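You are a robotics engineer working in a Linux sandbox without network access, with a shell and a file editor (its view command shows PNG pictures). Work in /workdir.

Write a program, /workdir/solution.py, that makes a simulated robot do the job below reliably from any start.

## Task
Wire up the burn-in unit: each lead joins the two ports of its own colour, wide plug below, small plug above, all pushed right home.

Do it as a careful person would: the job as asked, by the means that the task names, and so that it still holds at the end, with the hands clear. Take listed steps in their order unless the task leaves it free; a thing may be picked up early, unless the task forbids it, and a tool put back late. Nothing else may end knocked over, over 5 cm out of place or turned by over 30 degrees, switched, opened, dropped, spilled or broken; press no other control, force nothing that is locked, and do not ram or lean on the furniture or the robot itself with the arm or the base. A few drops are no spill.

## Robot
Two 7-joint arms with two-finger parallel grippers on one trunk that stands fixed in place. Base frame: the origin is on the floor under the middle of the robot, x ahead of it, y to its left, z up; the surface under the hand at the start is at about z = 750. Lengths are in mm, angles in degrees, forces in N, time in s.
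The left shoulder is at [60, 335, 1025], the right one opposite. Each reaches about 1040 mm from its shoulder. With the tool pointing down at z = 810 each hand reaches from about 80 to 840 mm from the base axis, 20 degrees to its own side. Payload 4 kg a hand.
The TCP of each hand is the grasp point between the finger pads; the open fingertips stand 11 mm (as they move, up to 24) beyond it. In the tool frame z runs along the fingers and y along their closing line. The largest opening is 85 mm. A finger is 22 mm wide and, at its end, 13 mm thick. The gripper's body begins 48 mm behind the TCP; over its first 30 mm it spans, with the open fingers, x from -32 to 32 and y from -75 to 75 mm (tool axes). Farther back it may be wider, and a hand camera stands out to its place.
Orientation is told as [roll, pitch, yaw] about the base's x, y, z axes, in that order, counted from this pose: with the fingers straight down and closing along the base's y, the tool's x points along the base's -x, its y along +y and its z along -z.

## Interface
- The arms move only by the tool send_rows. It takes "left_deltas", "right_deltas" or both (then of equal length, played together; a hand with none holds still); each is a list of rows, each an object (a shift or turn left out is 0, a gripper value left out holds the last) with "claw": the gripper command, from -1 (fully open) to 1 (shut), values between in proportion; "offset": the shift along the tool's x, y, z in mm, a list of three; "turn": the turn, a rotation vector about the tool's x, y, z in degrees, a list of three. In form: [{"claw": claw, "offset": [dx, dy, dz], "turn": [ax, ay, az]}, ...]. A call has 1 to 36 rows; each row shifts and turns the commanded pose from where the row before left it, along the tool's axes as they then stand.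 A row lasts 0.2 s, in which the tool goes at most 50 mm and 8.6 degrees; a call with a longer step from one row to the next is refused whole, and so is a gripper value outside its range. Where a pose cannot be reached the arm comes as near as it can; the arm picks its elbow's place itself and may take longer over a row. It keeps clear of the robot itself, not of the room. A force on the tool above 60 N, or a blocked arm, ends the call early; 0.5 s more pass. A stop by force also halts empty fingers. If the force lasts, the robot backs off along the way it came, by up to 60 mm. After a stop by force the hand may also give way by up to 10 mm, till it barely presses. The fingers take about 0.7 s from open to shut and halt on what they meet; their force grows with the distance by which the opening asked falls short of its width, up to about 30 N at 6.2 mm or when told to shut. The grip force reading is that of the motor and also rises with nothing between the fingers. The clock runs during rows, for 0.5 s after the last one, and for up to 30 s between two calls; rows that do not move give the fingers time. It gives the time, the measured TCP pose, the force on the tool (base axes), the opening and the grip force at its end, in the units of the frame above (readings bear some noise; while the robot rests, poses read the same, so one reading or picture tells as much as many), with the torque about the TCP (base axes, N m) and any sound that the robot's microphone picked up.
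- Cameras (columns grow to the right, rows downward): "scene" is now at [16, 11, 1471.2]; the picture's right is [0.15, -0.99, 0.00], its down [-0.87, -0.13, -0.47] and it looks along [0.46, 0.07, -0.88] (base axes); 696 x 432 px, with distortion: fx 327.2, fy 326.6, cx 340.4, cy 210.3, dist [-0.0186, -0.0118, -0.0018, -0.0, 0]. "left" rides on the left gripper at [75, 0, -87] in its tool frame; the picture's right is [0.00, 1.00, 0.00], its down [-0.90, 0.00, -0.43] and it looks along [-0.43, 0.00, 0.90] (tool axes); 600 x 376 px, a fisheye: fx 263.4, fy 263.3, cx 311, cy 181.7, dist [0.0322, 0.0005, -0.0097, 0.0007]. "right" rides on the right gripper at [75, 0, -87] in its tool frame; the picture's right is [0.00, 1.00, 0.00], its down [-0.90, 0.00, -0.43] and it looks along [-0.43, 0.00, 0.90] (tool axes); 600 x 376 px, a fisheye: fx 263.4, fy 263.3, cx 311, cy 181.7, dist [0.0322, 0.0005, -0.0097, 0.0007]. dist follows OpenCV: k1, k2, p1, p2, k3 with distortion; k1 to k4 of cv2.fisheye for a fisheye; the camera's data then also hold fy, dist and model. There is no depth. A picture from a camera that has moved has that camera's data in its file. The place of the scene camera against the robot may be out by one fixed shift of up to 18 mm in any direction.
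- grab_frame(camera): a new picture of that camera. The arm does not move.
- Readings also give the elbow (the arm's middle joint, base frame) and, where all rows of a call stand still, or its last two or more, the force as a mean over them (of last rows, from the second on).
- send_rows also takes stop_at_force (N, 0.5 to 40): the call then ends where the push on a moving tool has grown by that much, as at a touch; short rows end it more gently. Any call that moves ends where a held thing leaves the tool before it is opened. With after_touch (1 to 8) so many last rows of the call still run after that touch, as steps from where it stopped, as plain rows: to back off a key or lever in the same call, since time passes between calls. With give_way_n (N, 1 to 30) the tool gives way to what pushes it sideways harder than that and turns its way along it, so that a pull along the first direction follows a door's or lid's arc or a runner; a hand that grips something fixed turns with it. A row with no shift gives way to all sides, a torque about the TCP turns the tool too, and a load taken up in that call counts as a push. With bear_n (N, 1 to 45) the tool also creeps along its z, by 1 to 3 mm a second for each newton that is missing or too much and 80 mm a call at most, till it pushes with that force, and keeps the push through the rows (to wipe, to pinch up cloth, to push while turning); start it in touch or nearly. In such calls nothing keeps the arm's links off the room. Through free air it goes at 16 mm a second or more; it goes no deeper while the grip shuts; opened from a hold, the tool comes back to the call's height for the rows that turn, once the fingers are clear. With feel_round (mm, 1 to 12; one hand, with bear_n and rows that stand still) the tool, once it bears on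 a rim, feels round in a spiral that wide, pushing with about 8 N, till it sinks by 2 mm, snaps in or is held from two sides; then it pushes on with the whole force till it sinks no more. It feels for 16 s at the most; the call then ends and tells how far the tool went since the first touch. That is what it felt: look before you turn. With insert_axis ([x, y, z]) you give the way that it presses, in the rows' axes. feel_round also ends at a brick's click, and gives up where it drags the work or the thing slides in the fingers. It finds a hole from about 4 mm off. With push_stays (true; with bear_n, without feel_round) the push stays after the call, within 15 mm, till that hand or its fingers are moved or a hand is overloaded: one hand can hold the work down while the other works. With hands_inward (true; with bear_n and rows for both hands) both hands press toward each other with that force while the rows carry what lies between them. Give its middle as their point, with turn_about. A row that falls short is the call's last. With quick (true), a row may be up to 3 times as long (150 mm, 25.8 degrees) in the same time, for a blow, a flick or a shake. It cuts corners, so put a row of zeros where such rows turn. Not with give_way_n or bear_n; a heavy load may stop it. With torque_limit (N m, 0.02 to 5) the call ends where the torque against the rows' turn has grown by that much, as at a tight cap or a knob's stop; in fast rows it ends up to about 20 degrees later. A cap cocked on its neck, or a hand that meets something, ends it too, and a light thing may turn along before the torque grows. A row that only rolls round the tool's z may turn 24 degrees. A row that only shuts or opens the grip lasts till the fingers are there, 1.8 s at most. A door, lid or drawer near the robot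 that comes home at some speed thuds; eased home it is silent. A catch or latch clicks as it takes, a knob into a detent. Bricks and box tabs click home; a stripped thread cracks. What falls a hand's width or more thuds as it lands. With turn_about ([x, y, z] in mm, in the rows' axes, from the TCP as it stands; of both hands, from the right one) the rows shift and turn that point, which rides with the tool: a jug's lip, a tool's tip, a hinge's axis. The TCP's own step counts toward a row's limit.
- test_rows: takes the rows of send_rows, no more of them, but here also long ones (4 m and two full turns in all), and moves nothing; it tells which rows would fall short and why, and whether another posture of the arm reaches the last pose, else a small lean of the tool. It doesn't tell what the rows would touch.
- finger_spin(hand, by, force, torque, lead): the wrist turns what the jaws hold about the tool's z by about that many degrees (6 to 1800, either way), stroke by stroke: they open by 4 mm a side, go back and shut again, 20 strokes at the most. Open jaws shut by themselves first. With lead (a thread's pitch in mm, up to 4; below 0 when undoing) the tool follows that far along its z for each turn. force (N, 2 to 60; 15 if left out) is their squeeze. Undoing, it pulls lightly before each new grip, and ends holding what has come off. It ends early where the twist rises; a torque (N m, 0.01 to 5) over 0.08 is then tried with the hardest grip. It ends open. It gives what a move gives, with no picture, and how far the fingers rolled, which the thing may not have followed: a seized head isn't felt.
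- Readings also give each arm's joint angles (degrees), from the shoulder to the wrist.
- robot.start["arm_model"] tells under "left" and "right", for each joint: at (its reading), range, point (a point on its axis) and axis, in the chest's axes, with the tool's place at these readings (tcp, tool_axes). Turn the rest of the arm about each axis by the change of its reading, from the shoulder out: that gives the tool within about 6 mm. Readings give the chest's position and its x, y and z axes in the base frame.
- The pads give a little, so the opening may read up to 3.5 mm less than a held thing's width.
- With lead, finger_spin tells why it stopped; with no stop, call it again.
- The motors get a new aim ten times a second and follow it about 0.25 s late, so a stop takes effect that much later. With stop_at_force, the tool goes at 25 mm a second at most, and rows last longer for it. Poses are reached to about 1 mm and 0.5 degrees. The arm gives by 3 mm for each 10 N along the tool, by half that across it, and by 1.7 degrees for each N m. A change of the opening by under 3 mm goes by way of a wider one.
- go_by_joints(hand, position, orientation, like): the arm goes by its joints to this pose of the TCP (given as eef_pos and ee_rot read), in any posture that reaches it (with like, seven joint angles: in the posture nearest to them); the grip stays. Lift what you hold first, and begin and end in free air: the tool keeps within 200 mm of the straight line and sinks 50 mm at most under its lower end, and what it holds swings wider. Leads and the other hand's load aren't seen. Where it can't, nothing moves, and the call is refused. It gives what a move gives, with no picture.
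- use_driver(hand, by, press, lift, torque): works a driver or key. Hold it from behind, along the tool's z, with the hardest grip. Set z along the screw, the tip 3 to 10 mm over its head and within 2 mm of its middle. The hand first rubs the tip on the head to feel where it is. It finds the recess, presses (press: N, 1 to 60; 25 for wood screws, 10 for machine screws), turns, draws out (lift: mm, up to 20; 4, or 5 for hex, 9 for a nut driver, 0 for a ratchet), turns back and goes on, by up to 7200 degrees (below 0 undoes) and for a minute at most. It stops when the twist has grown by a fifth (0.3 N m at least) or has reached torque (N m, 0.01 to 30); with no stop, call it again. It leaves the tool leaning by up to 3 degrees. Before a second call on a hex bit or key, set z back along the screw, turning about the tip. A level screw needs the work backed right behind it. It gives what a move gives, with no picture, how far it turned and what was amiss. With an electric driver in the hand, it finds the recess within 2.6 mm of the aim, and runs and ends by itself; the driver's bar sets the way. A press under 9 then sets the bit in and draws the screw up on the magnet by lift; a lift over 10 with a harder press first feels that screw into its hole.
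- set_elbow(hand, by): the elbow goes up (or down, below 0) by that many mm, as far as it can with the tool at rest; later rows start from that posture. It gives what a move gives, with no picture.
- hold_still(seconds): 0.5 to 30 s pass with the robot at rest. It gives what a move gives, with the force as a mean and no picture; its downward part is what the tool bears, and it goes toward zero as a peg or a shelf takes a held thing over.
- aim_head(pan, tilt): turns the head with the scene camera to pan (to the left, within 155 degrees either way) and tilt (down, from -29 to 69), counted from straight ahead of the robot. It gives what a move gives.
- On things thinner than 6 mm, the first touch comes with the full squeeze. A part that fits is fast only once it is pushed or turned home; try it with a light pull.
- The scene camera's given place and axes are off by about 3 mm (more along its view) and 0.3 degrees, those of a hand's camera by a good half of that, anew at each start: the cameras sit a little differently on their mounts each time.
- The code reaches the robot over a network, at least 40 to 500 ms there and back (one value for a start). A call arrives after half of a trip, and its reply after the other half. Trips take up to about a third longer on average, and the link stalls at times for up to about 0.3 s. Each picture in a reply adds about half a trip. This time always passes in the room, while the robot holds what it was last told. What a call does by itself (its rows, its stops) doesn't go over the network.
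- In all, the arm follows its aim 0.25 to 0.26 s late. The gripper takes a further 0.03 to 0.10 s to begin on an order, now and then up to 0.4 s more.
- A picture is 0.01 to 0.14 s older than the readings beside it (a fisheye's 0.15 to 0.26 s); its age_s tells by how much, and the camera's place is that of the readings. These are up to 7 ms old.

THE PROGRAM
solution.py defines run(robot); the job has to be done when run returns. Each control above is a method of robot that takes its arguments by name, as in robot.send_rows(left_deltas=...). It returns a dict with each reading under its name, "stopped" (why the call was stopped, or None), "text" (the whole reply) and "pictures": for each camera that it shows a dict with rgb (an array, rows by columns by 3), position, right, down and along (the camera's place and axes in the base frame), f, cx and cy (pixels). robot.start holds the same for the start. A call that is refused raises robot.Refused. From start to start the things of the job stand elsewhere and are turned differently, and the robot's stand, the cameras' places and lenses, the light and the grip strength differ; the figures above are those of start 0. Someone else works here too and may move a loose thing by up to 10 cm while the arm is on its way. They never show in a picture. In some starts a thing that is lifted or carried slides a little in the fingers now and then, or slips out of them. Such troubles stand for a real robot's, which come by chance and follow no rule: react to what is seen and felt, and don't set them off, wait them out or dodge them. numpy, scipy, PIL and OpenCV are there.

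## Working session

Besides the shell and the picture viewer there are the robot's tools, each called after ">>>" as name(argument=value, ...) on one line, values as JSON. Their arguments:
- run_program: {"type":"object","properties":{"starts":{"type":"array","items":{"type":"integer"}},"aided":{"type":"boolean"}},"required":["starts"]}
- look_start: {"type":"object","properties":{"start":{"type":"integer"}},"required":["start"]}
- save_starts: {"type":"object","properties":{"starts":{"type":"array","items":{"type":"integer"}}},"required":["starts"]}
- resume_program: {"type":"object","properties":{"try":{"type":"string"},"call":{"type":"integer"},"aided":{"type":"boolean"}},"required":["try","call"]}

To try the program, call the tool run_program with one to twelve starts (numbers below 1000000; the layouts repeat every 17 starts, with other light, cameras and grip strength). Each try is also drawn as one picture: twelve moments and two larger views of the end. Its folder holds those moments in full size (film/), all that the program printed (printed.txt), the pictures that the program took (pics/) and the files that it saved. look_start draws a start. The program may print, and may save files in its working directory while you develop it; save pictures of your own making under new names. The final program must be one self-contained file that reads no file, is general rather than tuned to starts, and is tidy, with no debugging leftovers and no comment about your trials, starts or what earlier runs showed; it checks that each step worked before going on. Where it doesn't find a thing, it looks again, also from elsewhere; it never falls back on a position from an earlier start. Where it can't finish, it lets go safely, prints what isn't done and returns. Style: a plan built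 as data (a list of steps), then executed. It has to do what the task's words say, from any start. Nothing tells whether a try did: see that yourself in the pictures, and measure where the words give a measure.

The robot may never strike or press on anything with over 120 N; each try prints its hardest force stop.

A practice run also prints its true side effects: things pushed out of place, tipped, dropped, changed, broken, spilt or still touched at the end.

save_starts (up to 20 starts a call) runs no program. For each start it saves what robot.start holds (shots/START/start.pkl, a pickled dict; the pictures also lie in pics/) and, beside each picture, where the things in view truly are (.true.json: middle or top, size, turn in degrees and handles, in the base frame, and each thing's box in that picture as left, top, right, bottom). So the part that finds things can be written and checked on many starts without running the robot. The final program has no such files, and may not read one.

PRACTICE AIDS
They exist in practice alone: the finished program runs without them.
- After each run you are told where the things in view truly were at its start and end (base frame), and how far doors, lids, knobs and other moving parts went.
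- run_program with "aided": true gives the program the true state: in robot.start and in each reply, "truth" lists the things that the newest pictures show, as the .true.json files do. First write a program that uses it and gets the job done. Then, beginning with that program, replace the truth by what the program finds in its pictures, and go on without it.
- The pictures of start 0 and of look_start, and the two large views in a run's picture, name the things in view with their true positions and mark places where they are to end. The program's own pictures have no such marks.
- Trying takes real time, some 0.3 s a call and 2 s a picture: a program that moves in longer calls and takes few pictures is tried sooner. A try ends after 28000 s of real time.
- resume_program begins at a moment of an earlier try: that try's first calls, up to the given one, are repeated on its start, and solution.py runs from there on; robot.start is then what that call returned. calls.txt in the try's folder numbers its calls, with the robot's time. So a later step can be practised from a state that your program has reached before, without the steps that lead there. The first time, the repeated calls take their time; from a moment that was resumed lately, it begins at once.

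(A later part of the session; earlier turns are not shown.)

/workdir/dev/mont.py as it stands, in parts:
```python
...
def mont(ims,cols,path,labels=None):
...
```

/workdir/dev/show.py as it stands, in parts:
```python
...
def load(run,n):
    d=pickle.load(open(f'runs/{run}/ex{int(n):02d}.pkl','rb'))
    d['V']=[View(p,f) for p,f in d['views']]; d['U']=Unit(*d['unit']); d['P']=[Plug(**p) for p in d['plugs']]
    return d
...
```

>>> run_program(starts=[1020,1021,1024,1026,1027,1028,1029,1030,1031,1032,1033,1034])

```text
start 1020: the program ran to its end; ended at 1878 s after 992 calls; force stops 0; side effects: none; picture: runs/035_start1020/film.png
truly, at the start (base frame, mm): red test lead middle [240.0, 340.0, 752.0]; red wide plug middle [352.0, 356.0, 754.0], turned -92.0 degrees; red small plug middle [351.0, 316.0, 753.0], turned -92.0 degrees; black test lead middle [336.0, 344.0, 754.0]; black wide plug middle [447.0, 325.0, 754.0], turned -113.0 degrees; black small plug middle [431.0, 288.0, 753.0], turned -113.0 degrees; white test lead middle [331.0, 195.0, 752.0]; white wide plug middle [435.0, 229.0, 754.0], turned -75.0 degrees; white small plug middle [446.0, 190.0, 753.0], turned -75.0 degrees; orange test lead middle [284.0, 146.0, 752.0]; orange wide plug middle [395.0, 168.0, 754.0], turned -89.0 degrees; orange small plug middle [396.0, 128.0, 753.0], turned -89.0 degrees; yellow test lead middle [296.0, 58.0, 752.0]; yellow wide plug middle [404.0, 94.0, 754.0], turned -82.0 degrees; yellow small plug middle [410.0, 54.0, 753.0], turned -82.0 degrees; purple test lead middle [256.0, -46.0, 752.0]
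truly, at the end (base frame, mm): red test lead middle [426.0, 335.0, 791.0]; red wide plug middle [483.0, 265.0, 782.0], turned -90.0 degrees; red small plug middle [538.0, 335.0, 842.0], turned -90.0 degrees; black test lead middle [415.0, 124.0, 795.0]; black wide plug middle [483.0, 195.0, 782.0], turned 90.0 degrees; black small plug middle [538.0, 125.0, 842.0], turned -90.0 degrees; white test lead middle [414.0, 250.0, 784.0]; white wide plug middle [483.0, 335.0, 782.0], turned -90.0 degrees; white small plug middle [538.0, 195.0, 842.0], turned -90.0 degrees; orange test lead middle [445.0, -30.0, 786.0]; orange wide plug middle [483.0, 55.0, 782.0], turned -90.0 degrees; orange small plug middle [538.0, -85.0, 842.0], turned -90.0 degrees; yellow test lead middle [440.0, 210.0, 785.0]; yellow wide plug middle [483.0, 125.0, 782.0], turned -90.0 degrees; yellow small plug middle [538.0, 265.0, 842.0], turned -90.0 degrees; purple test lead middle [422.0, -110.0, 795.0]
All leads are plugged in.

start 1021: the program ran to its end; ended at 1867 s after 783 calls; force stops 0; side effects: none; picture: runs/035_start1021/film.png
truly, at the start (base frame, mm): red test lead middle [343.0, 346.0, 752.0]; red wide plug middle [456.0, 354.0, 754.0], turned -96.0 degrees; red small plug middle [452.0, 314.0, 753.0], turned -96.0 degrees; black test lead middle [348.0, 247.0, 752.0]; black wide plug middle [461.0, 236.0, 754.0], turned -106.0 degrees; black small plug middle [450.0, 197.0, 753.0], turned -106.0 degrees; white test lead middle [336.0, 134.0, 752.0]; white wide plug middle [450.0, 131.0, 754.0], turned -101.0 degrees; white small plug middle [442.0, 92.0, 753.0], turned -101.0 degrees; orange test lead middle [334.0, 36.0, 752.0]; orange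 wide plug middle [447.0, 52.0, 754.0], turned -92.0 degrees; orange small plug middle [445.0, 12.0, 753.0], turned -92.0 degrees; yellow test lead middle [327.0, -56.0, 753.0]; yellow wide plug middle [437.0, -40.0, 754.0], turned -89.0 degrees; yellow small plug middle [439.0, -76.0, 753.0], turned -94.0 degrees; purple test lead middle [346.0, -109.0, 753.0]
truly, at the end (base frame, mm): red test lead middle [475.0, 235.0, 791.0]; red wide plug middle [532.0, 165.0, 782.0], turned -90.0 degrees; red small plug middle [588.0, 235.0, 842.0], turned -90.0 degrees; black test lead middle [465.0, 32.0, 784.0]; black wide plug middle [532.0, 95.0, 782.0], turned -90.0 degrees; black small plug middle [588.0, 26.0, 842.0], turned -90.0 degrees; white test lead middle [466.0, 143.0, 784.0]; white wide plug middle [532.0, 235.0, 782.0], turned -90.0 degrees; white small plug middle [588.0, 95.0, 842.0], turned -90.0 degrees; orange test lead middle [482.0, -121.0, 792.0]; orange wide plug middle [533.0, -45.0, 782.0], turned -90.0 degrees; orange small plug middle [588.0, -185.0, 842.0], turned -90.0 degrees; yellow test lead middle [492.0, 120.0, 781.0]; yellow wide plug middle [532.0, 25.0, 782.0], turned -90.0 degrees; yellow small plug middle [588.0, 165.0, 842.0], turned 90.0 degrees; purple test lead middle [540.0, -213.0, 810.0]
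All leads are plugged in.

start 1024: the program ran to its end; ended at 2216 s after 1001 calls; force stops 0; side effects: none; picture: runs/035_start1024/film.png
truly, at the start (base frame, mm): red test lead middle [455.0, 218.0, 752.0]; red wide plug middle [559.0, 263.0, 754.0], turned -77.0 degrees; red small plug middle [568.0, 224.0, 753.0], turned -77.0 degrees; black test lead middle [401.0, 92.0, 752.0]; black wide plug middle [497.0, 153.0, 754.0], turned -68.0 degrees; black small plug middle [512.0, 116.0, 753.0], turned -68.0 degrees; white test lead middle [479.0, 112.0, 755.0]; white wide plug middle [590.0, 99.0, 754.0], turned -107.0 degrees; white small plug middle [579.0, 61.0, 753.0], turned -107.0 degrees; orange test lead middle [436.0, -56.0, 753.0]; orange wide plug middle [535.0, 5.0, 754.0], turned -66.0 degrees; orange small plug middle [543.0, -31.0, 753.0], turned -69.0 degrees; yellow test lead middle [464.0, -111.0, 753.0]; yellow wide plug middle [575.0, -96.0, 754.0], turned -89.0 degrees; yellow small plug middle [575.0, -136.0, 753.0], turned -92.0 degrees; purple test lead middle [431.0, -221.0, 752.0]
truly, at the end (base frame, mm): red test lead middle [576.0, 185.0, 791.0]; red wide plug middle [632.0, 115.0, 782.0], turned -90.0 degrees; red small plug middle [688.0, 185.0, 842.0], turned -90.0 degrees; black test lead middle [570.0, 6.0, 798.0]; black wide plug middle [632.0, 46.0, 781.0], turned -90.0 degrees; black small plug middle [688.0, -24.0, 842.0], turned -90.0 degrees; white test lead middle [563.0, 97.0, 784.0]; white wide plug middle [632.0, 185.0, 782.0], turned -90.0 degrees; white small plug middle [688.0, 45.0, 842.0], turned -90.0 degrees; orange test lead middle [593.0, -180.0, 794.0]; orange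 wide plug middle [633.0, -95.0, 782.0], turned 90.0 degrees; orange small plug middle [688.0, -234.0, 842.0], turned 90.0 degrees; yellow test lead middle [594.0, 54.0, 783.0]; yellow wide plug middle [632.0, -25.0, 782.0], turned -90.0 degrees; yellow small plug middle [688.0, 115.0, 842.0], turned -90.0 degrees; purple test lead middle [577.0, -248.0, 792.0]
All leads are plugged in.

start 1026: the program ran to its end; ended at 2035 s after 834 calls; force stops 0; side effects: none; picture: runs/035_start1026/film.png
truly, at the start (base frame, mm): red test lead middle [323.0, 361.0, 752.0]; red wide plug middle [434.0, 342.0, 754.0], turned -110.0 degrees; red small plug middle [421.0, 305.0, 753.0], turned -110.0 degrees; black test lead middle [356.0, 277.0, 752.0]; black wide plug middle [472.0, 287.0, 754.0], turned -116.0 degrees; black small plug middle [454.0, 251.0, 753.0], turned -116.0 degrees; white test lead middle [346.0, 158.0, 752.0]; white wide plug middle [451.0, 202.0, 754.0], turned -77.0 degrees; white small plug middle [460.0, 163.0, 753.0], turned -77.0 degrees; orange test lead middle [375.0, 70.0, 752.0]; orange wide plug middle [481.0, 111.0, 754.0], turned -79.0 degrees; orange small plug middle [489.0, 72.0, 753.0], turned -79.0 degrees; yellow test lead middle [382.0, -9.0, 752.0]; yellow wide plug middle [488.0, 14.0, 754.0], turned -77.0 degrees; yellow small plug middle [497.0, -25.0, 753.0], turned -77.0 degrees; purple test lead middle [305.0, -42.0, 753.0]
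truly, at the end (base frame, mm): red test lead middle [474.0, 280.0, 788.0]; red wide plug middle [532.0, 215.0, 782.0], turned -90.0 degrees; red small plug middle [588.0, 285.0, 842.0], turned -90.0 degrees; black test lead middle [480.0, 55.0, 788.0]; black wide plug middle [532.0, 145.0, 782.0], turned -90.0 degrees; black small plug middle [588.0, 76.0, 842.0], turned -90.0 degrees; white test lead middle [465.0, 194.0, 784.0]; white wide plug middle [532.0, 285.0, 782.0], turned -90.0 degrees; white small plug middle [588.0, 145.0, 842.0], turned -90.0 degrees; orange test lead middle [466.0, -86.0, 785.0]; orange wide plug middle [532.0, 5.0, 782.0], turned -90.0 degrees; orange small plug middle [588.0, -135.0, 842.0], turned -90.0 degrees; yellow test lead middle [507.0, 148.0, 779.0]; yellow wide plug middle [532.0, 75.0, 782.0], turned -90.0 degrees; yellow small plug middle [588.0, 215.0, 842.0], turned -90.0 degrees; purple test lead middle [475.0, -164.0, 788.0]
All leads are plugged in.

start 1027: the program ran to its end; ended at 2114 s after 1072 calls; force stops 0; side effects: none; picture: runs/035_start1027/film.png
truly, at the start (base frame, mm): red test lead middle [259.0, 408.0, 752.0]; red wide plug middle [362.0, 362.0, 754.0], turned -124.0 degrees; red small plug middle [340.0, 329.0, 753.0], turned -124.0 degrees; black test lead middle [288.0, 206.0, 753.0]; black wide plug middle [381.0, 275.0, 754.0], turned -62.0 degrees; black small plug middle [394.0, 237.0, 753.0], turned -63.0 degrees; white test lead middle [247.0, 138.0, 752.0]; white wide plug middle [355.0, 158.0, 754.0], turned -94.0 degrees; white small plug middle [361.0, 119.0, 753.0], turned -91.0 degrees; orange test lead middle [337.0, 141.0, 754.0]; orange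 wide plug middle [448.0, 143.0, 754.0], turned -100.0 degrees; orange small plug middle [442.0, 103.0, 753.0], turned -100.0 degrees; yellow test lead middle [303.0, 42.0, 752.0]; yellow wide plug middle [410.0, 5.0, 754.0], turned -119.0 degrees; yellow small plug middle [391.0, -30.0, 753.0], turned -119.0 degrees; purple test lead middle [280.0, -146.0, 753.0]
truly, at the end (base frame, mm): red test lead middle [445.0, 232.0, 779.0]; red wide plug middle [483.0, 215.0, 782.0], turned -90.0 degrees; red small plug middle [538.0, 285.0, 842.0], turned -90.0 degrees; black test lead middle [427.0, 82.0, 786.0]; black wide plug middle [482.0, 145.0, 781.0], turned -90.0 degrees; black small plug middle [538.0, 75.0, 842.0], turned -90.0 degrees; white test lead middle [424.0, 190.0, 796.0]; white wide plug middle [483.0, 285.0, 782.0], turned 90.0 degrees; white small plug middle [538.0, 145.0, 842.0], turned 90.0 degrees; orange test lead middle [442.0, -79.0, 791.0]; orange wide plug middle [483.0, 5.0, 782.0], turned -90.0 degrees; orange small plug middle [538.0, -135.0, 842.0], turned -90.0 degrees; yellow test lead middle [442.0, 162.0, 786.0]; yellow wide plug middle [482.0, 75.0, 782.0], turned -90.0 degrees; yellow small plug middle [538.0, 215.0, 842.0], turned -90.0 degrees; purple test lead middle [437.0, -141.0, 791.0]
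All leads are plugged in.

start 1028: the program ran to its end; ended at 1950 s after 886 calls; force stops 0; side effects: none; picture: runs/035_start1028/film.png
truly, at the start (base frame, mm): red test lead middle [325.0, 275.0, 753.0]; red wide plug middle [426.0, 334.0, 754.0], turned -66.0 degrees; red small plug middle [431.0, 295.0, 753.0], turned -68.0 degrees; black test lead middle [294.0, 235.0, 753.0]; black wide plug middle [406.0, 236.0, 754.0], turned -96.0 degrees; black small plug middle [403.0, 198.0, 753.0], turned -99.0 degrees; white test lead middle [296.0, 57.0, 753.0]; white wide plug middle [382.0, 127.0, 754.0], turned -61.0 degrees; white small plug middle [404.0, 97.0, 753.0], turned -63.0 degrees; orange test lead middle [320.0, 19.0, 752.0]; orange wide plug middle [427.0, 49.0, 754.0], turned -80.0 degrees; orange small plug middle [434.0, 11.0, 753.0], turned -84.0 degrees; yellow test lead middle [307.0, -83.0, 752.0]; yellow wide plug middle [402.0, -34.0, 754.0], turned -60.0 degrees; yellow small plug middle [422.0, -68.0, 753.0], turned -60.0 degrees; purple test lead middle [265.0, -136.0, 752.0]
truly, at the end (base frame, mm): red test lead middle [418.0, 231.0, 800.0]; red wide plug middle [482.0, 166.0, 782.0], turned -90.0 degrees; red small plug middle [538.0, 235.0, 842.0], turned -90.0 degrees; black test lead middle [415.0, 31.0, 784.0]; black wide plug middle [482.0, 95.0, 782.0], turned -90.0 degrees; black small plug middle [538.0, 26.0, 842.0], turned -90.0 degrees; white test lead middle [417.0, 146.0, 793.0]; white wide plug middle [482.0, 235.0, 782.0], turned 90.0 degrees; white small plug middle [538.0, 95.0, 842.0], turned -90.0 degrees; orange test lead middle [440.0, -127.0, 787.0]; orange wide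 plug middle [483.0, -45.0, 782.0], turned -90.0 degrees; orange small plug middle [538.0, -185.0, 842.0], turned -90.0 degrees; yellow test lead middle [433.0, 111.0, 785.0]; yellow wide plug middle [482.0, 25.0, 782.0], turned -90.0 degrees; yellow small plug middle [538.0, 166.0, 842.0], turned -90.0 degrees; purple test lead middle [422.0, -207.0, 792.0]
All leads are plugged in.

start 1029: the program ran to its end; ended at 1871 s after 957 calls; force stops 0; side effects: none; picture: runs/035_start1029/film.png
truly, at the start (base frame, mm): red test lead middle [429.0, 264.0, 752.0]; red wide plug middle [539.0, 289.0, 754.0], turned -87.0 degrees; red small plug middle [541.0, 249.0, 753.0], turned -87.0 degrees; black test lead middle [431.0, 187.0, 752.0]; black wide plug middle [542.0, 211.0, 754.0], turned -88.0 degrees; black small plug middle [543.0, 171.0, 753.0], turned -88.0 degrees; white test lead middle [403.0, 121.0, 752.0]; white wide plug middle [513.0, 93.0, 754.0], turned -114.0 degrees; white small plug middle [497.0, 57.0, 753.0], turned -114.0 degrees; orange test lead middle [377.0, -76.0, 753.0]; orange wide plug middle [478.0, -25.0, 754.0], turned -72.0 degrees; orange small plug middle [488.0, -55.0, 754.0], turned -72.0 degrees; yellow test lead middle [437.0, -109.0, 753.0]; yellow wide plug middle [548.0, -93.0, 754.0], turned -91.0 degrees; yellow small plug middle [548.0, -133.0, 753.0], turned -91.0 degrees; purple test lead middle [445.0, -189.0, 752.0]
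truly, at the end (base frame, mm): red test lead middle [528.0, 186.0, 789.0]; red wide plug middle [582.0, 115.0, 782.0], turned -90.0 degrees; red small plug middle [638.0, 185.0, 842.0], turned -90.0 degrees; black test lead middle [516.0, -21.0, 785.0]; black wide plug middle [583.0, 45.0, 782.0], turned -90.0 degrees; black small plug middle [638.0, -25.0, 842.0], turned -90.0 degrees; white test lead middle [515.0, 94.0, 784.0]; white wide plug middle [582.0, 185.0, 782.0], turned -90.0 degrees; white small plug middle [638.0, 46.0, 842.0], turned -90.0 degrees; orange test lead middle [516.0, -186.0, 784.0]; orange wide plug middle [583.0, -95.0, 782.0], turned -90.0 degrees; orange small plug middle [638.0, -235.0, 842.0], turned -90.0 degrees; yellow test lead middle [538.0, 66.0, 783.0]; yellow wide plug middle [583.0, -25.0, 782.0], turned -90.0 degrees; yellow small plug middle [638.0, 115.0, 842.0], turned -90.0 degrees; purple test lead middle [545.0, -249.0, 786.0]
All leads are plugged in.

start 1030: the program ran to its end; ended at 2172 s after 906 calls; force stops 0; side effects: none; picture: runs/035_start1030/film.png
truly, at the start (base frame, mm): red test lead middle [320.0, 282.0, 752.0]; red wide plug middle [432.0, 296.0, 754.0], turned -93.0 degrees; red small plug middle [430.0, 256.0, 753.0], turned -93.0 degrees; black test lead middle [329.0, 210.0, 752.0]; black wide plug middle [443.0, 204.0, 754.0], turned -103.0 degrees; black small plug middle [434.0, 165.0, 753.0], turned -103.0 degrees; white test lead middle [267.0, 44.0, 752.0]; white wide plug middle [370.0, 91.0, 754.0], turned -76.0 degrees; white small plug middle [380.0, 52.0, 753.0], turned -76.0 degrees; orange test lead middle [339.0, 7.0, 752.0]; orange wide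 plug middle [440.0, 64.0, 754.0], turned -82.0 degrees; orange small plug middle [446.0, 24.0, 753.0], turned -82.0 degrees; yellow test lead middle [307.0, -105.0, 752.0]; yellow wide plug middle [420.0, -97.0, 754.0], turned -96.0 degrees; yellow small plug middle [416.0, -137.0, 753.0], turned -96.0 degrees; purple test lead middle [290.0, -213.0, 752.0]
truly, at the end (base frame, mm): red test lead middle [423.0, 184.0, 793.0]; red wide plug middle [482.0, 115.0, 781.0], turned -90.0 degrees; red small plug middle [538.0, 185.0, 842.0], turned -90.0 degrees; black test lead middle [413.0, -16.0, 784.0]; black wide plug middle [482.0, 45.0, 782.0], turned -90.0 degrees; black small plug middle [538.0, -25.0, 842.0], turned -90.0 degrees; white test lead middle [415.0, 93.0, 784.0]; white wide plug middle [482.0, 185.0, 782.0], turned -90.0 degrees; white small plug middle [538.0, 45.0, 842.0], turned -90.0 degrees; orange test lead middle [418.0, -197.0, 788.0]; orange wide plug middle [483.0, -95.0, 782.0], turned -90.0 degrees; orange small plug middle [538.0, -235.0, 842.0], turned -90.0 degrees; yellow test lead middle [437.0, 64.0, 783.0]; yellow wide plug middle [483.0, -25.0, 782.0], turned -90.0 degrees; yellow small plug middle [538.0, 115.0, 842.0], turned -90.0 degrees; purple test lead middle [425.0, -263.0, 788.0]
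All leads are plugged in.

start 1031: the program ran to its end; ended at 2427 s after 1103 calls; force stops 0; side effects: none; picture: runs/035_start1031/film.png
truly, at the start (base frame, mm): red test lead middle [318.0, 389.0, 752.0]; red wide plug middle [429.0, 409.0, 754.0], turned -90.0 degrees; red small plug middle [429.0, 369.0, 753.0], turned -90.0 degrees; black test lead middle [273.0, 246.0, 754.0]; black wide plug middle [363.0, 316.0, 754.0], turned -63.0 degrees; black small plug middle [382.0, 280.0, 754.0], turned -63.0 degrees; white test lead middle [336.0, 280.0, 752.0]; white wide plug middle [449.0, 294.0, 754.0], turned -92.0 degrees; white small plug middle [446.0, 254.0, 753.0], turned -93.0 degrees; orange test lead middle [305.0, 191.0, 752.0]; orange wide plug middle [415.0, 164.0, 754.0], turned -111.0 degrees; orange small plug middle [398.0, 128.0, 753.0], turned -116.0 degrees; yellow test lead middle [282.0, 79.0, 752.0]; yellow wide plug middle [395.0, 77.0, 754.0], turned -101.0 degrees; yellow small plug middle [388.0, 38.0, 753.0], turned -101.0 degrees; purple test lead middle [303.0, -84.0, 752.0]
truly, at the end (base frame, mm): red test lead middle [426.0, 335.0, 791.0]; red wide plug middle [483.0, 265.0, 782.0], turned -90.0 degrees; red small plug middle [538.0, 335.0, 842.0], turned -90.0 degrees; black test lead middle [416.0, 128.0, 785.0]; black wide plug middle [483.0, 195.0, 782.0], turned -90.0 degrees; black small plug middle [538.0, 125.0, 842.0], turned -90.0 degrees; white test lead middle [415.0, 243.0, 785.0]; white wide plug middle [483.0, 335.0, 782.0], turned -90.0 degrees; white small plug middle [538.0, 195.0, 842.0], turned -90.0 degrees; orange test lead middle [437.0, -26.0, 790.0]; orange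 wide plug middle [483.0, 55.0, 782.0], turned -90.0 degrees; orange small plug middle [538.0, -85.0, 842.0], turned -90.0 degrees; yellow test lead middle [440.0, 211.0, 784.0]; yellow wide plug middle [483.0, 125.0, 782.0], turned -90.0 degrees; yellow small plug middle [538.0, 265.0, 842.0], turned -90.0 degrees; purple test lead middle [460.0, -132.0, 804.0]
All leads are plugged in.

start 1032: the program ran to its end; ended at 3171 s after 1703 calls; force stops 1, the hardest at 110 N; side effects: none; picture: runs/035_start1032/film.png
truly, at the start (base frame, mm): red test lead middle [300.0, 234.0, 752.0]; red wide plug middle [410.0, 261.0, 754.0], turned -86.0 degrees; red small plug middle [413.0, 221.0, 753.0], turned -86.0 degrees; black test lead middle [379.0, 285.0, 753.0]; black wide plug middle [492.0, 278.0, 754.0], turned -106.0 degrees; black small plug middle [481.0, 240.0, 753.0], turned -106.0 degrees; white test lead middle [313.0, 132.0, 752.0]; white wide plug middle [415.0, 182.0, 754.0], turned -74.0 degrees; white small plug middle [426.0, 144.0, 753.0], turned -74.0 degrees; orange test lead middle [375.0, 53.0, 752.0]; orange wide plug middle [479.0, 98.0, 754.0], turned -77.0 degrees; orange small plug middle [488.0, 59.0, 753.0], turned -77.0 degrees; yellow test lead middle [366.0, -18.0, 752.0]; yellow wide plug middle [477.0, 3.0, 754.0], turned -89.0 degrees; yellow small plug middle [478.0, -37.0, 753.0], turned -89.0 degrees; purple test lead middle [377.0, -134.0, 752.0]
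truly, at the end (base frame, mm): red test lead middle [477.0, 285.0, 790.0]; red wide plug middle [533.0, 215.0, 782.0], turned -90.0 degrees; red small plug middle [588.0, 285.0, 842.0], turned -90.0 degrees; black test lead middle [466.0, 78.0, 785.0]; black wide plug middle [532.0, 145.0, 782.0], turned -90.0 degrees; black small plug middle [588.0, 75.0, 842.0], turned -90.0 degrees; white test lead middle [465.0, 194.0, 784.0]; white wide plug middle [533.0, 285.0, 782.0], turned -90.0 degrees; white small plug middle [588.0, 145.0, 842.0], turned -90.0 degrees; orange test lead middle [468.0, -86.0, 781.0]; orange wide plug middle [532.0, 5.0, 782.0], turned -90.0 degrees; orange small plug middle [587.0, -135.0, 842.0], turned -93.0 degrees; yellow test lead middle [491.0, 160.0, 785.0]; yellow wide plug middle [533.0, 75.0, 782.0], turned -90.0 degrees; yellow small plug middle [588.0, 215.0, 842.0], turned -90.0 degrees; purple test lead middle [490.0, -157.0, 793.0]
All leads are plugged in.

start 1033: the program ran to its end; ended at 1825 s after 855 calls; force stops 0; side effects: none; picture: runs/035_start1033/film.png
truly, at the start (base frame, mm): red test lead middle [309.0, 302.0, 752.0]; red wide plug middle [396.0, 373.0, 754.0], turned -61.0 degrees; red small plug middle [416.0, 339.0, 753.0], turned -61.0 degrees; black test lead middle [285.0, 204.0, 752.0]; black wide plug middle [403.0, 215.0, 754.0], turned -96.0 degrees; black small plug middle [387.0, 166.0, 754.0], turned -89.0 degrees; white test lead middle [367.0, 178.0, 752.0]; white wide plug middle [477.0, 205.0, 754.0], turned -88.0 degrees; white small plug middle [480.0, 163.0, 753.0], turned -85.0 degrees; orange test lead middle [358.0, 65.0, 753.0]; orange wide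 plug middle [469.0, 89.0, 754.0], turned -84.0 degrees; orange small plug middle [470.0, 50.0, 753.0], turned -90.0 degrees; yellow test lead middle [356.0, 16.0, 753.0]; yellow wide plug middle [467.0, 25.0, 754.0], turned -103.0 degrees; yellow small plug middle [465.0, -25.0, 753.0], turned -95.0 degrees; purple test lead middle [301.0, -27.0, 753.0]
truly, at the end (base frame, mm): red test lead middle [475.0, 284.0, 795.0]; red wide plug middle [532.0, 215.0, 782.0], turned -90.0 degrees; red small plug middle [588.0, 285.0, 842.0], turned 90.0 degrees; black test lead middle [465.0, 80.0, 785.0]; black wide plug middle [532.0, 145.0, 782.0], turned -90.0 degrees; black small plug middle [588.0, 76.0, 842.0], turned -90.0 degrees; white test lead middle [465.0, 193.0, 784.0]; white wide plug middle [532.0, 285.0, 782.0], turned -90.0 degrees; white small plug middle [588.0, 145.0, 842.0], turned -90.0 degrees; orange test lead middle [470.0, -86.0, 784.0]; orange wide plug middle [532.0, 5.0, 782.0], turned -90.0 degrees; orange small plug middle [588.0, -135.0, 842.0], turned -90.0 degrees; yellow test lead middle [468.0, 155.0, 788.0]; yellow wide plug middle [532.0, 75.0, 782.0], turned 90.0 degrees; yellow small plug middle [588.0, 215.0, 842.0], turned -90.0 degrees; purple test lead middle [490.0, -162.0, 780.0]
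All leads are plugged in.

start 1034: the program ran to its end; ended at 2087 s after 957 calls; force stops 0; side effects: none; picture: runs/035_start1034/film.png
truly, at the start (base frame, mm): red test lead middle [278.0, 171.0, 752.0]; red wide plug middle [387.0, 201.0, 754.0], turned -85.0 degrees; red small plug middle [391.0, 161.0, 753.0], turned -85.0 degrees; black test lead middle [202.0, -11.0, 750.0]; black wide plug middle [312.0, 18.0, 754.0], turned -85.0 degrees; black small plug middle [315.0, -22.0, 753.0], turned -85.0 degrees; white test lead middle [336.0, 34.0, 753.0]; white wide plug middle [449.0, 36.0, 754.0], turned -101.0 degrees; white small plug middle [441.0, -4.0, 753.0], turned -101.0 degrees; orange test lead middle [319.0, -81.0, 754.0]; orange wide plug middle [426.0, -44.0, 754.0], turned -88.0 degrees; orange small plug middle [433.0, -80.0, 753.0], turned -81.0 degrees; yellow test lead middle [328.0, -111.0, 753.0]; yellow wide plug middle [438.0, -142.0, 754.0], turned -112.0 degrees; yellow small plug middle [419.0, -177.0, 753.0], turned -116.0 degrees; purple test lead middle [293.0, -280.0, 752.0]
truly, at the end (base frame, mm): red test lead middle [425.0, 135.0, 790.0]; red wide plug middle [482.0, 65.0, 782.0], turned -90.0 degrees; red small plug middle [538.0, 136.0, 842.0], turned -90.0 degrees; black test lead middle [416.0, -66.0, 781.0]; black wide plug middle [483.0, -5.0, 782.0], turned -90.0 degrees; black small plug middle [538.0, -75.0, 842.0], turned -90.0 degrees; white test lead middle [413.0, 47.0, 784.0]; white wide plug middle [482.0, 135.0, 782.0], turned -90.0 degrees; white small plug middle [538.0, -5.0, 842.0], turned -90.0 degrees; orange test lead middle [427.0, -213.0, 794.0]; orange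 wide plug middle [483.0, -145.0, 782.0], turned -90.0 degrees; orange small plug middle [538.0, -285.0, 842.0], turned -88.0 degrees; yellow test lead middle [442.0, 15.0, 783.0]; yellow wide plug middle [482.0, -75.0, 782.0], turned -90.0 degrees; yellow small plug middle [538.0, 65.0, 842.0], turned -90.0 degrees; purple test lead middle [423.0, -307.0, 794.0]
All leads are plugged in.
```

```bash
cd /workdir; ls runs/035_start1032; cat runs/035_start1032/printed.txt; head -5 runs/035_start1032/calls.txt; grep -v -E "send_rows$|grab_frame$|go_by_joints$|test_rows$" runs/035_start1032/calls.txt | head -20; ls runs/035_start1032/pics | wc -l; ls runs/035_start1032/pics | head; ls runs/035_start1032/film
```

```text
calls.txt
film
film.png
pics
printed.txt
solution.py
All leads are plugged in.
1 10.9 s go_by_joints
2 23.2 s go_by_joints
3 24.3 s aim_head
4 25.4 s hold_still
5 25.4 s grab_frame
3 24.3 s aim_head
4 25.4 s hold_still
840
000_left.json
000_left.png
000_right.json
000_right.png
000_scene.json
000_scene.png
007_scene.json
007_scene.png
011_left.json
011_left.png
00_0s.png
01_81s.png
02_170s.png
03_262s.png
04_509s.png
05_798s.png
06_1106s.png
07_1526s.png
08_2085s.png
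09_2438s.png
10_2849s.png
11_3171s.png
```

View /workdir/runs/035_start1032/film.png

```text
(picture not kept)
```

```bash
cd /workdir; cat runs/035_start1032/pics/011_left.json; echo; python3 - <<'E'
import json,glob,re,os
d='runs/035_start1032'
calls=[l.split() for l in open(d+'/calls.txt')]
print(len(calls), calls[-1])
from collections import Counter
print(Counter(c[3] for c in calls))
fs=sorted(glob.glob(d+'/pics/*.json'),key=lambda f:int(os.path.basename(f).split('_')[0]))
print([os.path.basename(f) for f in fs[:12]], os.path.basename(fs[-1]))
print([c[0] for c in calls if c[3]=='grab_frame'][:12])
E
```

```text
{"position": [431.6, 197.7, 982.8], "right": [-0.0035, 1.0, -0.0019], "down": [0.6349, 0.0038, 0.7726], "along": [0.7726, 0.0015, -0.6349], "f": 263.4, "cx": 311.0, "cy": 181.7, "fy": 263.3, "dist": [0.0322, 0.0005, -0.0097, 0.0007], "model": "fisheye", "age_s": 0.193}
1703 ['1703', '3171.2', 's', 'go_by_joints']
Counter({'send_rows': 1087, 'grab_frame': 417, 'go_by_joints': 147, 'test_rows': 50, 'aim_head': 1, 'hold_still': 1})
['000_left.json', '000_scene.json', '000_right.json', '007_scene.json', '011_left.json', '013_left.json', '016_left.json', '018_left.json', '020_left.json', '023_left.json', '030_right.json', '032_right.json'] 1778_left.json
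['5', '8', '10', '12', '14', '16', '18', '23', '25', '27', '29', '31']
```

```bash
cd /workdir; cat > dev/tl.py <<'E'
"""tl.py RUN ux uy [from to]: time line of a try of the tidy build, from its calls and the places of its pictures"""
import json,glob,os,sys,numpy as np
d='runs/'+sys.argv[1]; u=np.array([float(sys.argv[2]),float(sys.argv[3]),750.])
lo,hi=(float(sys.argv[4]),float(sys.argv[5])) if len(sys.argv)>4 else (0,1e9)
calls=[l.split() for l in open(d+'/calls.txt')]
fs=[f for f in sorted(glob.glob(d+'/pics/*.json'),key=lambda f:int(os.path.basename(f).split('_')[0])) if not os.path.basename(f).startswith('000')]
k=0;t0=0;line=''
for c in calls:
    t=float(c[1]); dt=t-t0; t0=t
    if c[3]=='grab_frame':
        j=json.load(open(fs[k])); n=os.path.basename(fs[k])[:-5]; k+=1
        p=np.array(j['position'])-u+[75,0,-87]
        if lo<=t<=hi: print(line,'| %s %.0fs %s (%.0f,%.0f,%.0f)'%(c[0],t,n,*p))
        line=''
    else: line+=' '+{'send_rows':'','go_by_joints':'J','test_rows':'T'}.get(c[3],c[3])+'%.1f'%dt
E
python3 dev/tl.py 035_start1032 540 40 | awk -F'|' '{n=split($1,a," "); if (n>5) print}' | cut -c1-330
```

```text
 T1.5 1.6 1.6 0.7 1.6 1.0 1.1 5.4 1.2 0.9 1.2 1.6 1.8 | 69 126s 086_right (-134,-205,226)
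 T1.3 1.3 1.6 0.8 1.5 0.8 1.2 3.1 1.2 1.0 1.1 1.6 2.2 | 89 150s 109_right (-136,-74,226)
 T1.8 1.3 1.8 0.7 1.6 0.8 1.1 3.0 1.2 0.9 1.2 1.6 1.7 | 111 176s 134_right (-136,-76,225)
 T1.3 1.4 1.7 0.8 1.5 0.8 1.0 2.9 1.2 1.0 1.1 1.6 1.0 J5.3 J3.1 1.2 | 134 209s 160_left (-134,185,225)
 T1.6 1.6 1.6 0.8 1.3 0.8 1.0 3.6 1.1 1.0 1.2 1.5 2.4 | 156 236s 185_left (-133,185,226)
 T1.3 1.6 1.5 0.8 1.6 0.7 1.0 2.2 1.1 1.0 1.2 1.5 2.4 | 176 259s 206_left (-134,55,226)
 T1.3 1.6 1.5 0.8 1.6 0.7 1.0 2.7 1.2 0.9 1.2 1.6 2.1 | 196 283s 228_left (-134,55,224)
 T1.5 1.3 1.6 0.8 1.5 0.8 1.0 2.9 1.2 1.0 1.1 1.6 2.6 | 216 308s 250_left (-136,314,225)
 T1.6 1.8 1.5 0.8 1.4 0.7 1.2 2.6 1.1 1.0 1.2 1.5 1.0 J6.4 J4.5 1.1 | 251 362s 287_left (-134,54,225)
 T1.3 1.6 1.6 0.7 0.9 1.4 0.8 1.0 1.9 1.4 1.0 1.1 1.6 1.0 J3.5 J3.8 1.2 | 275 393s 313_right (-137,-205,225)
 T1.3 1.6 1.6 0.7 0.8 1.4 0.7 1.0 2.2 1.1 1.0 1.3 1.5 2.2 | 296 417s 335_right (-136,-75,225)
 T2.3 1.3 1.6 0.8 0.7 1.4 0.8 1.1 7.8 7.8 7.3 2.8 2.5 0.8 0.8 3.9 0.9 1.2 1.2 0.9 J4.0 J4.4 1.2 | 340 505s 382_left (-135,55,225)
 T1.0 4.8 4.6 1.5 0.8 1.0 5.8 6.9 2.2 0.8 3.3 1.0 1.2 2.5 | 363 557s 407_right (-137,-336,225)
 T2.5 1.2 4.6 0.7 1.6 0.8 1.1 7.8 7.8 7.8 7.7 7.8 7.8 3.1 3.0 4.6 0.7 0.8 3.5 1.4 1.2 1.2 1.1 J3.9 J4.4 1.2 | 410 676s 458_left (-135,54,225)
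 T1.0 3.4 4.6 0.7 1.4 0.8 1.1 5.8 7.8 7.8 0.7 2.2 0.7 0.8 0.8 3.4 0.9 1.2 2.2 | 438 739s 487_right (-137,-334,224)
 T2.7 1.2 4.5 1.4 0.8 1.0 7.7 7.8 7.7 7.8 7.8 7.8 7.7 0.8 6.8 4.5 0.8 3.6 1.4 1.1 1.3 1.0 J5.5 J2.7 1.2 | 482 860s 534_right (-137,-335,225)
 J6.2 T0.1 2.4 4.5 0.8 0.8 0.7 1.6 0.8 1.1 3.1 0.9 1.8 1.0 1.1 1.7 1.0 J6.6 J3.8 1.2 | 521 925s 574_right (-137,-206,225)
 J6.1 T0.1 2.4 4.5 0.8 1.6 0.7 1.6 3.1 1.1 1.7 1.0 1.2 1.5 1.0 J6.5 J3.8 1.2 | 558 990s 612_right (-137,-205,225)
 J6.3 T0.1 2.3 4.6 0.8 0.7 1.6 0.8 1.1 2.9 1.0 1.8 0.9 1.2 1.6 1.1 J6.6 J3.9 1.1 | 596 1055s 652_right (-137,-206,226)
 T1.1 2.3 4.6 1.6 1.3 1.2 5.8 1.2 5.3 1.0 1.2 1.5 2.4 | 618 1093s 674_right (-137,-204,226)
 T1.1 2.3 4.6 0.8 0.7 1.4 0.8 1.1 4.9 1.0 5.4 1.0 1.2 1.5 2.4 | 640 1128s 697_right (-137,-204,225)
 T1.0 2.3 4.6 0.8 1.6 0.7 1.0 5.8 5.5 2.2 3.5 1.4 1.2 2.3 | 661 1167s 719_right (-138,-336,223)
 T3.5 1.1 4.6 0.8 1.3 0.8 1.0 7.8 7.7 7.8 7.8 7.7 4.0 5.4 5.7 3.8 1.0 1.3 1.1 2.4 | 702 1273s 761_right (-138,-334,224)
 T1.0 3.3 4.6 1.9 1.1 1.2 5.8 7.7 7.8 1.4 2.1 0.8 0.8 0.7 3.7 1.5 1.2 0.9 J3.7 1.2 | 729 1330s 789_right (-137,-336,226)
 T2.1 T0.0 1.4 4.6 1.3 0.8 1.0 7.7 7.8 7.8 7.7 7.8 7.8 6.7 2.8 4.6 0.8 3.9 0.9 1.2 1.2 2.5 | 771 1439s 832_left (-134,313,224)
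 T0.9 3.8 4.5 0.8 1.4 0.7 1.0 5.8 7.8 0.9 2.2 0.8 2.6 6.4 1.0 1.1 2.4 | 795 1488s 857_left (-134,314,224)
 T2.9 1.5 4.6 0.8 0.7 1.6 0.8 1.1 7.8 7.8 7.7 7.8 7.8 7.7 7.8 1.8 2.9 4.6 0.8 3.6 1.0 1.1 1.2 1.0 J4.7 J4.8 1.2 | 843 1614s 907_right (-136,-75,226)
 T1.1 4.0 4.5 0.8 1.7 0.8 1.1 1.4 1.0 J5.2 1.2 | 861 1642s 925_right (-137,-75,225)
 T1.1 3.8 4.5 0.8 1.2 1.3 1.0 J5.2 1.2 | 877 1667s 941_right (-136,-75,226)
 T1.4 4.0 4.9 0.7 1.2 1.4 0.9 J5.3 1.2 | 893 1693s 957_right (-136,-76,226)
 T1.4 4.0 4.6 0.7 1.2 1.4 0.9 J5.2 1.2 | 909 1718s 974_right (-136,-75,225)
 T1.0 3.9 4.7 0.7 1.2 1.4 1.1 J5.1 1.2 | 925 1743s 990_right (-137,-75,224)
 T1.1 3.9 4.7 0.7 1.2 1.4 0.9 J5.3 1.1 | 941 1768s 1006_right (-137,-76,226)
 T1.1 3.7 4.8 0.8 1.1 1.4 1.0 J6.6 1.2 | 957 1795s 1023_right (-136,-335,226)
 T1.1 2.4 4.8 1.6 1.1 2.2 0.8 7.7 7.8 7.8 7.7 7.8 7.8 6.9 4.6 0.8 3.6 1.0 1.2 1.1 1.0 J4.5 J4.9 1.1 | 994 1904s 1061_right (-136,-76,226)
 T1.0 4.2 4.6 1.6 0.7 1.2 5.8 7.7 3.0 2.2 3.5 1.0 1.1 1.0 J3.6 1.1 | 1019 1962s 1086_left (-133,314,224)
 T1.5 1.6 4.5 1.4 1.6 1.1 7.8 7.8 7.7 7.8 7.8 4.1 2.6 4.6 3.7 1.0 1.2 1.1 2.4 | 1066 2071s 1134_left (-133,53,224)
 T0.9 3.7 4.6 1.4 0.7 1.0 5.8 7.7 3.4 2.2 3.2 1.4 1.2 2.5 | 1087 2116s 1156_left (-136,314,221)
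 T2.2 1.4 4.5 0.8 0.8 0.8 1.5 0.8 1.2 7.7 7.8 7.7 7.8 7.8 7.8 2.5 2.4 5.8 3.5 1.4 1.3 1.2 1.1 J4.2 J4.8 1.2 | 1134 2235s 1204_right (-136,-76,225)
 T1.0 3.5 4.6 0.8 0.7 1.4 0.8 1.1 5.8 7.8 7.7 2.2 0.8 3.3 1.0 1.1 1.1 J3.7 J4.0 1.8 | 1163 2304s 1233_right (63,-246,160)
 1.8 4.8 0.7 0.8 1.6 1.1 1.2 1.2 1.2 0.9 1.6 | 1177 2323s 1248_right (64,-246,160)
 1.8 4.8 1.5 1.0 2.1 2.2 1.2 1.2 0.9 1.4 2.4 0.7 1.6 1.0 1.1 1.2 1.0 1.1 | 1203 2356s 1274_right (64,-106,160)
 T2.0 T0.1 1.2 3.7 0.8 1.6 0.8 1.1 1.0 1.2 1.3 1.8 | 1327 2520s 1399_right (-138,-334,225)
 T2.0 1.4 4.5 0.8 1.6 1.4 1.1 1.1 1.0 1.2 1.5 2.0 | 1408 2625s 1481_right (-137,-335,226)
 T2.1 3.0 4.3 1.8 0.7 1.3 1.4 1.0 J6.1 1.1 | 1511 2754s 1585_right (-136,-337,226)
 T2.4 T0.1 2.8 4.5 0.8 0.8 1.5 2.2 1.0 7.7 7.8 7.8 7.7 7.8 7.8 1.1 4.8 2.2 0.7 0.8 0.8 1.9 17.2 1.4 1.5 1.8 2.3 2.1 17.2 1.3 2.0 7.8 5.3 1.4 1.2 1.6 0.9 J5.4 1.2 | 1619 2993s 1694_right (-136,-336,226)
 T2.0 3.8 4.4 0.8 1.3 0.8 1.2 7.7 7.8 7.8 7.7 7.8 7.6 3.5 5.8 3.9 0.9 1.2 1.2 2.2 | 1660 3101s 1736_right (-137,-76,226)
 T0.9 2.4 4.6 0.7 1.4 1.6 1.2 5.7 7.8 2.1 0.8 3.4 1.0 1.1 0.8 1.8 | 1683 3143s 1759_right (64,-246,160)
```

```bash
cd /workdir; python3 dev/tl.py 035_start1032 540 40 2290 2860 | cut -c1-120 | awk '{printf "%s%s", $0, (NR%3? "   ||" : "\n")}' | sed 's/_right/r/g; s/_left/l/g'
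```

```text
 T1.0 3.5 4.6 0.8 0.7 1.4 0.8 1.1 5.8 7.8 7.7 2.2 0.8 3.3 1.0 1.1 1.1 J3.7 J4.0 1.8 | 1163 2304s 1233r (63,-246,160   || 1.4 | 1165 2306s 1235r (63,-177,160)   || 1.8 4.8 0.7 0.8 1.6 1.1 1.2 1.2 1.2 0.9 1.6 | 1177 2323s 1248r (64,-246,160)
 1.4 | 1179 2324s 1250r (64,-176,160)   || 1.0 1.4 | 1182 2326s 1253r (64,-106,161)   || 1.4 | 1184 2328s 1255r (64,-35,161)
 1.8 4.8 1.5 1.0 2.1 2.2 1.2 1.2 0.9 1.4 2.4 0.7 1.6 1.0 1.1 1.2 1.0 1.1 | 1203 2356s 1274r (64,-106,160)   || 1.4 | 1205 2358s 1276r (64,-35,160)   || 1.1 J5.6 J4.5 1.8 | 1210 2371s 1281l (64,35,160)
 1.5 | 1212 2372s 1283l (64,104,161)   || 1.7 | 1214 2374s 1285l (66,174,160)   || 1.4 | 1216 2375s 1287l (66,243,160)
 2.5 | 1218 2378s 1289l (-134,315,225)   || 1.8 | 1220 2380s 1291l (-133,184,225)   || 1.8 | 1222 2382s 1293l (-134,55,224)
 J4.5 J4.8 1.2 | 1226 2392s 1297r (-137,-76,226)   || 1.9 | 1228 2394s 1299r (-137,-204,225)   || 1.8 | 1230 2396s 1301r (-136,-336,225)
 3.6 | 1232 2400s 1303r (5,-72,134)   || 1.4 | 1234 2401s 1305r (6,-147,136)   || 1.4 | 1236 2403s 1307r (-55,-110,136)
 1.3 | 1238 2404s 1309r (-80,-132,136)   || 1.4 | 1240 2405s 1311r (-81,-206,135)   || 1.4 | 1242 2407s 1313r (-142,-169,136)
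 1.9 | 1244 2409s 1315r (-86,-172,136)   || 1.4 | 1246 2410s 1317r (-87,-250,135)   || 1.4 | 1248 2412s 1319r (-146,-212,136)
 2.2 | 1250 2414s 1321r (-23,-215,136)   || 1.4 | 1252 2416s 1323r (-24,-291,136)   || 1.4 | 1254 2417s 1325r (-84,-251,134)
 1.2 J3.9 J4.6 1.3 | 1259 2428s 1330l (-104,89,201)   || 0.8 J4.3 J4.9 1.4 | 1264 2440s 1336r (-107,-41,200)   || 2.2 | 1266 2442s 1338r (-30,30,135)
 1.4 | 1268 2443s 1340r (-29,-47,136)   || 1.4 | 1270 2445s 1342r (-89,-8,135)   || 1.1 J5.2 J3.5 1.3 | 1275 2456s 1347l (-105,220,199)
 0.8 J3.2 J3.8 1.3 | 1280 2465s 1352r (-107,-171,200)   || 1.8 | 1282 2467s 1354r (-107,-227,135)   || 1.4 | 1284 2468s 1356r (-106,-302,136)
 1.4 | 1286 2470s 1358r (-166,-265,136)   || 1.5 J3.2 J2.4 1.4 | 1291 2478s 1363l (-105,351,199)   || 0.9 J2.3 J2.8 1.3 | 1296 2486s 1368r (-108,-301,200)
 3.4 | 1298 2489s 1370r (-29,30,135)   || 1.4 | 1300 2491s 1372r (-30,-46,136)   || 1.4 | 1302 2492s 1374r (-90,-8,135)
 2.6 | 1304 2495s 1376r (-108,-226,135)   || 1.4 | 1306 2496s 1378r (-107,-302,135)   || 1.4 | 1308 2498s 1380r (-166,-264,135)
 2.2 | 1310 2500s 1382r (-40,-192,136)   || 1.4 | 1312 2502s 1384r (-42,-266,135)   || 1.4 | 1314 2503s 1386r (-101,-228,136)
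 T2.0 T0.1 1.2 3.7 0.8 1.6 0.8 1.1 1.0 1.2 1.3 1.8 | 1327 2520s 1399r (-138,-334,225)   || 1.8 | 1329 2521s 1401r (-138,-206,224)   || 1.8 | 1331 2523s 1403r (-136,-74,225)
 J5.0 J4.4 1.2 | 1335 2534s 1407l (-135,55,225)   || 1.8 | 1337 2536s 1409l (-134,183,225)   || 1.8 | 1339 2538s 1411l (-134,313,225)
 J2.8 J3.8 1.5 | 1343 2546s 1415r (-40,-198,136)   || 1.4 | 1345 2547s 1417r (-42,-274,136)   || 1.4 | 1347 2549s 1419r (-101,-236,136)
 2.7 | 1349 2552s 1421r (9,-160,135)   || 1.4 | 1351 2553s 1423r (8,-236,136)   || 1.4 | 1353 2554s 1425r (-52,-199,135)
 1.7 | 1355 2556s 1427r (9,-99,136)   || 1.4 | 1357 2558s 1429r (8,-175,136)   || 1.4 | 1359 2559s 1431r (-52,-135,135)
 1.7 | 1361 2561s 1433r (-106,-171,199)   || 2.3 | 1363 2563s 1435r (-107,-301,201)   || 2.8 | 1365 2566s 1437r (-106,-40,201)
 2.1 | 1367 2568s 1440r (-29,28,135)   || 1.5 | 1369 2570s 1442r (-28,-49,136)   || 1.4 | 1371 2571s 1444r (-89,-10,136)
 1.1 J5.5 J4.3 1.4 | 1376 2584s 1449l (-106,90,200)   || 1.8 | 1378 2585s 1451l (-104,220,200)   || 1.8 | 1380 2587s 1453l (-104,350,198)
 0.8 J2.3 J4.7 1.6 | 1385 2597s 1458r (-26,-63,136)   || 1.4 | 1387 2598s 1460r (-27,-140,136)   || 1.4 | 1389 2600s 1462r (-88,-102,135)
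 2.3 | 1391 2602s 1464r (-50,-214,135)   || 1.4 | 1393 2604s 1466r (-50,-292,135)   || 1.4 | 1395 2605s 1468r (-109,-253,135)
 T2.0 1.4 4.5 0.8 1.6 1.4 1.1 1.1 1.0 1.2 1.5 2.0 | 1408 2625s 1481r (-137,-335,226)   || 1.8 | 1410 2626s 1483r (-136,-204,225)   || 1.9 | 1412 2628s 1485r (-135,-76,226)
 J4.6 J4.4 1.2 | 1416 2639s 1489l (-136,55,224)   || 1.8 | 1418 2641s 1491l (-135,185,225)   || 1.8 | 1420 2642s 1493l (-134,314,225)
 J2.7 J3.4 1.6 | 1424 2650s 1497r (-52,-199,135)   || 1.4 | 1426 2652s 1499r (-52,-276,135)   || 1.4 | 1428 2653s 1501r (-112,-238,134)
 4.1 | 1430 2657s 1503r (-86,91,136)   || 1.4 | 1432 2659s 1505r (-86,16,136)   || 1.4 | 1434 2660s 1507r (-144,52,136)
 1.4 | 1436 2662s 1509r (-106,60,135)   || 1.4 | 1438 2663s 1511r (-106,-16,137)   || 1.4 | 1440 2665s 1513r (-167,23,136)
 2.5 | 1442 2667s 1515r (-16,-176,136)   || 1.4 | 1444 2669s 1517r (-18,-250,137)   || 1.4 | 1446 2670s 1519r (-77,-212,136)
 1.8 | 1448 2672s 1521r (-39,-112,135)   || 1.4 | 1450 2674s 1523r (-40,-187,135)   || 1.3 | 1452 2675s 1525r (-100,-149,134)
 1.8 | 1454 2677s 1527r (-34,-70,136)   || 1.4 | 1456 2678s 1529r (-34,-147,135)   || 1.4 | 1458 2680s 1531r (-94,-109,136)
 2.1 | 1460 2682s 1533r (-105,-171,200)   || 1.9 | 1462 2684s 1535r (-86,-76,136)   || 1.4 | 1464 2685s 1537r (-85,-152,137)
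 1.4 | 1466 2687s 1539r (-144,-116,136)   || 2.6 | 1468 2690s 1541r (-107,-300,200)   || 2.6 | 1470 2692s 1543r (-107,-40,201)
 1.1 J5.2 J4.4 1.4 | 1475 2704s 1549l (-105,89,200)   || 1.9 | 1477 2706s 1551l (-104,220,200)   || 1.9 | 1479 2708s 1553l (-102,350,200)
 0.8 J2.3 J4.9 1.6 | 1484 2718s 1558r (-74,-37,136)   || 1.4 | 1486 2719s 1560r (-75,-114,136)   || 1.4 | 1488 2721s 1562r (-135,-76,136)
 2.3 | 1490 2723s 1564r (12,82,135)   || 1.4 | 1492 2724s 1566r (10,4,135)   || 1.4 | 1494 2726s 1568r (-49,43,136)
 2.1 | 1496 2728s 1570r (-84,-75,136)   || 1.4 | 1498 2730s 1572r (-85,-153,136)   || 1.4 | 1500 2731s 1574r (-145,-114,135)
 T2.1 3.0 4.3 1.8 0.7 1.3 1.4 1.0 J6.1 1.1 | 1511 2754s 1585r (-136,-337,226)   || 1.8 | 1513 2756s 1587r (-136,-205,225)   || 1.8 | 1515 2758s 1589r (-137,-76,224)
 J5.1 J4.4 1.1 | 1519 2768s 1593l (-135,55,224)   || 1.8 | 1521 2770s 1595l (-135,184,225)   || 1.7 | 1523 2772s 1597l (-134,313,225)
 J2.4 J4.9 1.6 | 1527 2781s 1601r (-49,-42,135)   || 1.4 | 1529 2782s 1603r (-49,-118,136)   || 1.4 | 1531 2784s 1605r (-109,-78,136)
 2.3 | 1533 2786s 1607r (-9,-45,134)   || 1.5 | 1535 2788s 1609r (-9,-121,135)   || 1.4 | 1537 2789s 1611r (-70,-83,136)
 1.5 | 1539 2791s 1613r (-103,-77,136)   || 1.4 | 1541 2792s 1615r (-103,-152,136)   || 1.4 | 1543 2794s 1617r (-163,-114,135)
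 2.5 | 1545 2796s 1619r (-106,-40,201)   || 2.1 | 1547 2798s 1621r (-109,-171,201)   || 1.0 J4.1 J4.4 1.4 | 1552 2809s 1626l (-105,90,200)
 0.8 J4.2 J2.9 1.3 | 1557 2818s 1631r (-107,-302,201)   || 0.8 J3.2 J3.4 1.4 | 1562 2827s 1636l (-105,220,199)   || 1.8 | 1564 2829s 1638l (-104,350,200)
 0.8 J2.3 J4.8 1.5 | 1569 2839s 1643r (-90,-46,135)   || 1.4 | 1571 2840s 1645r (-89,-120,134)   || 1.4 | 1573 2842s 1647r (-150,-82,136)
 1.9 | 1575 2844s 1649r (-93,-71,136)   || 1.4 | 1577 2845s 1651r (-94,-147,137)   || 1.4 | 1579 2847s 1653r (-154,-110,136)
```

```bash
cd /workdir; cat dev/mont.py; cat > dev/pp.py <<'E'
"""pp.py RUN n n n : the program's pictures, upright, as a montage"""
import sys,glob,cv2; sys.path.insert(0,'dev')
from mont import *
ims=[];labs=[]
for n in sys.argv[2:]:
    f=glob.glob('runs/%s/pics/%03d_*.png'%(sys.argv[1],int(n)))[0]
    im=cv2.imread(f)[...,::-1][:300,60:560][::-1,::-1].copy(); ims.append(im); labs.append(n)
mont(ims,min(3,len(ims)),'v/a.png',labs)
E
python3 dev/pp.py 035_start1032 1233 1235 1248 1250 1253 1255 1274 1276 1297 1299 1301 1759
```

```text
import cv2,numpy as np
def mont(ims,cols,path,labels=None):
    h=max(i.shape[0] for i in ims); w=max(i.shape[1] for i in ims)
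    out=np.zeros((h*((len(ims)+cols-1)//cols),w*cols,3),np.uint8)
    for k,i in enumerate(ims):
        i=np.ascontiguousarray(i).copy()
        if i.ndim==2: i=cv2.cvtColor(i,cv2.COLOR_GRAY2RGB)
        if labels: cv2.putText(i,str(labels[k]),(3,14),0,0.45,(0,0,0),3); cv2.putText(i,str(labels[k]),(3,14),0,0.45,(255,255,0),1)
        out[k//cols*h:k//cols*h+i.shape[0],k%cols*w:k%cols*w+i.shape[1]]=i
    cv2.imwrite(path,out[...,::-1])
```

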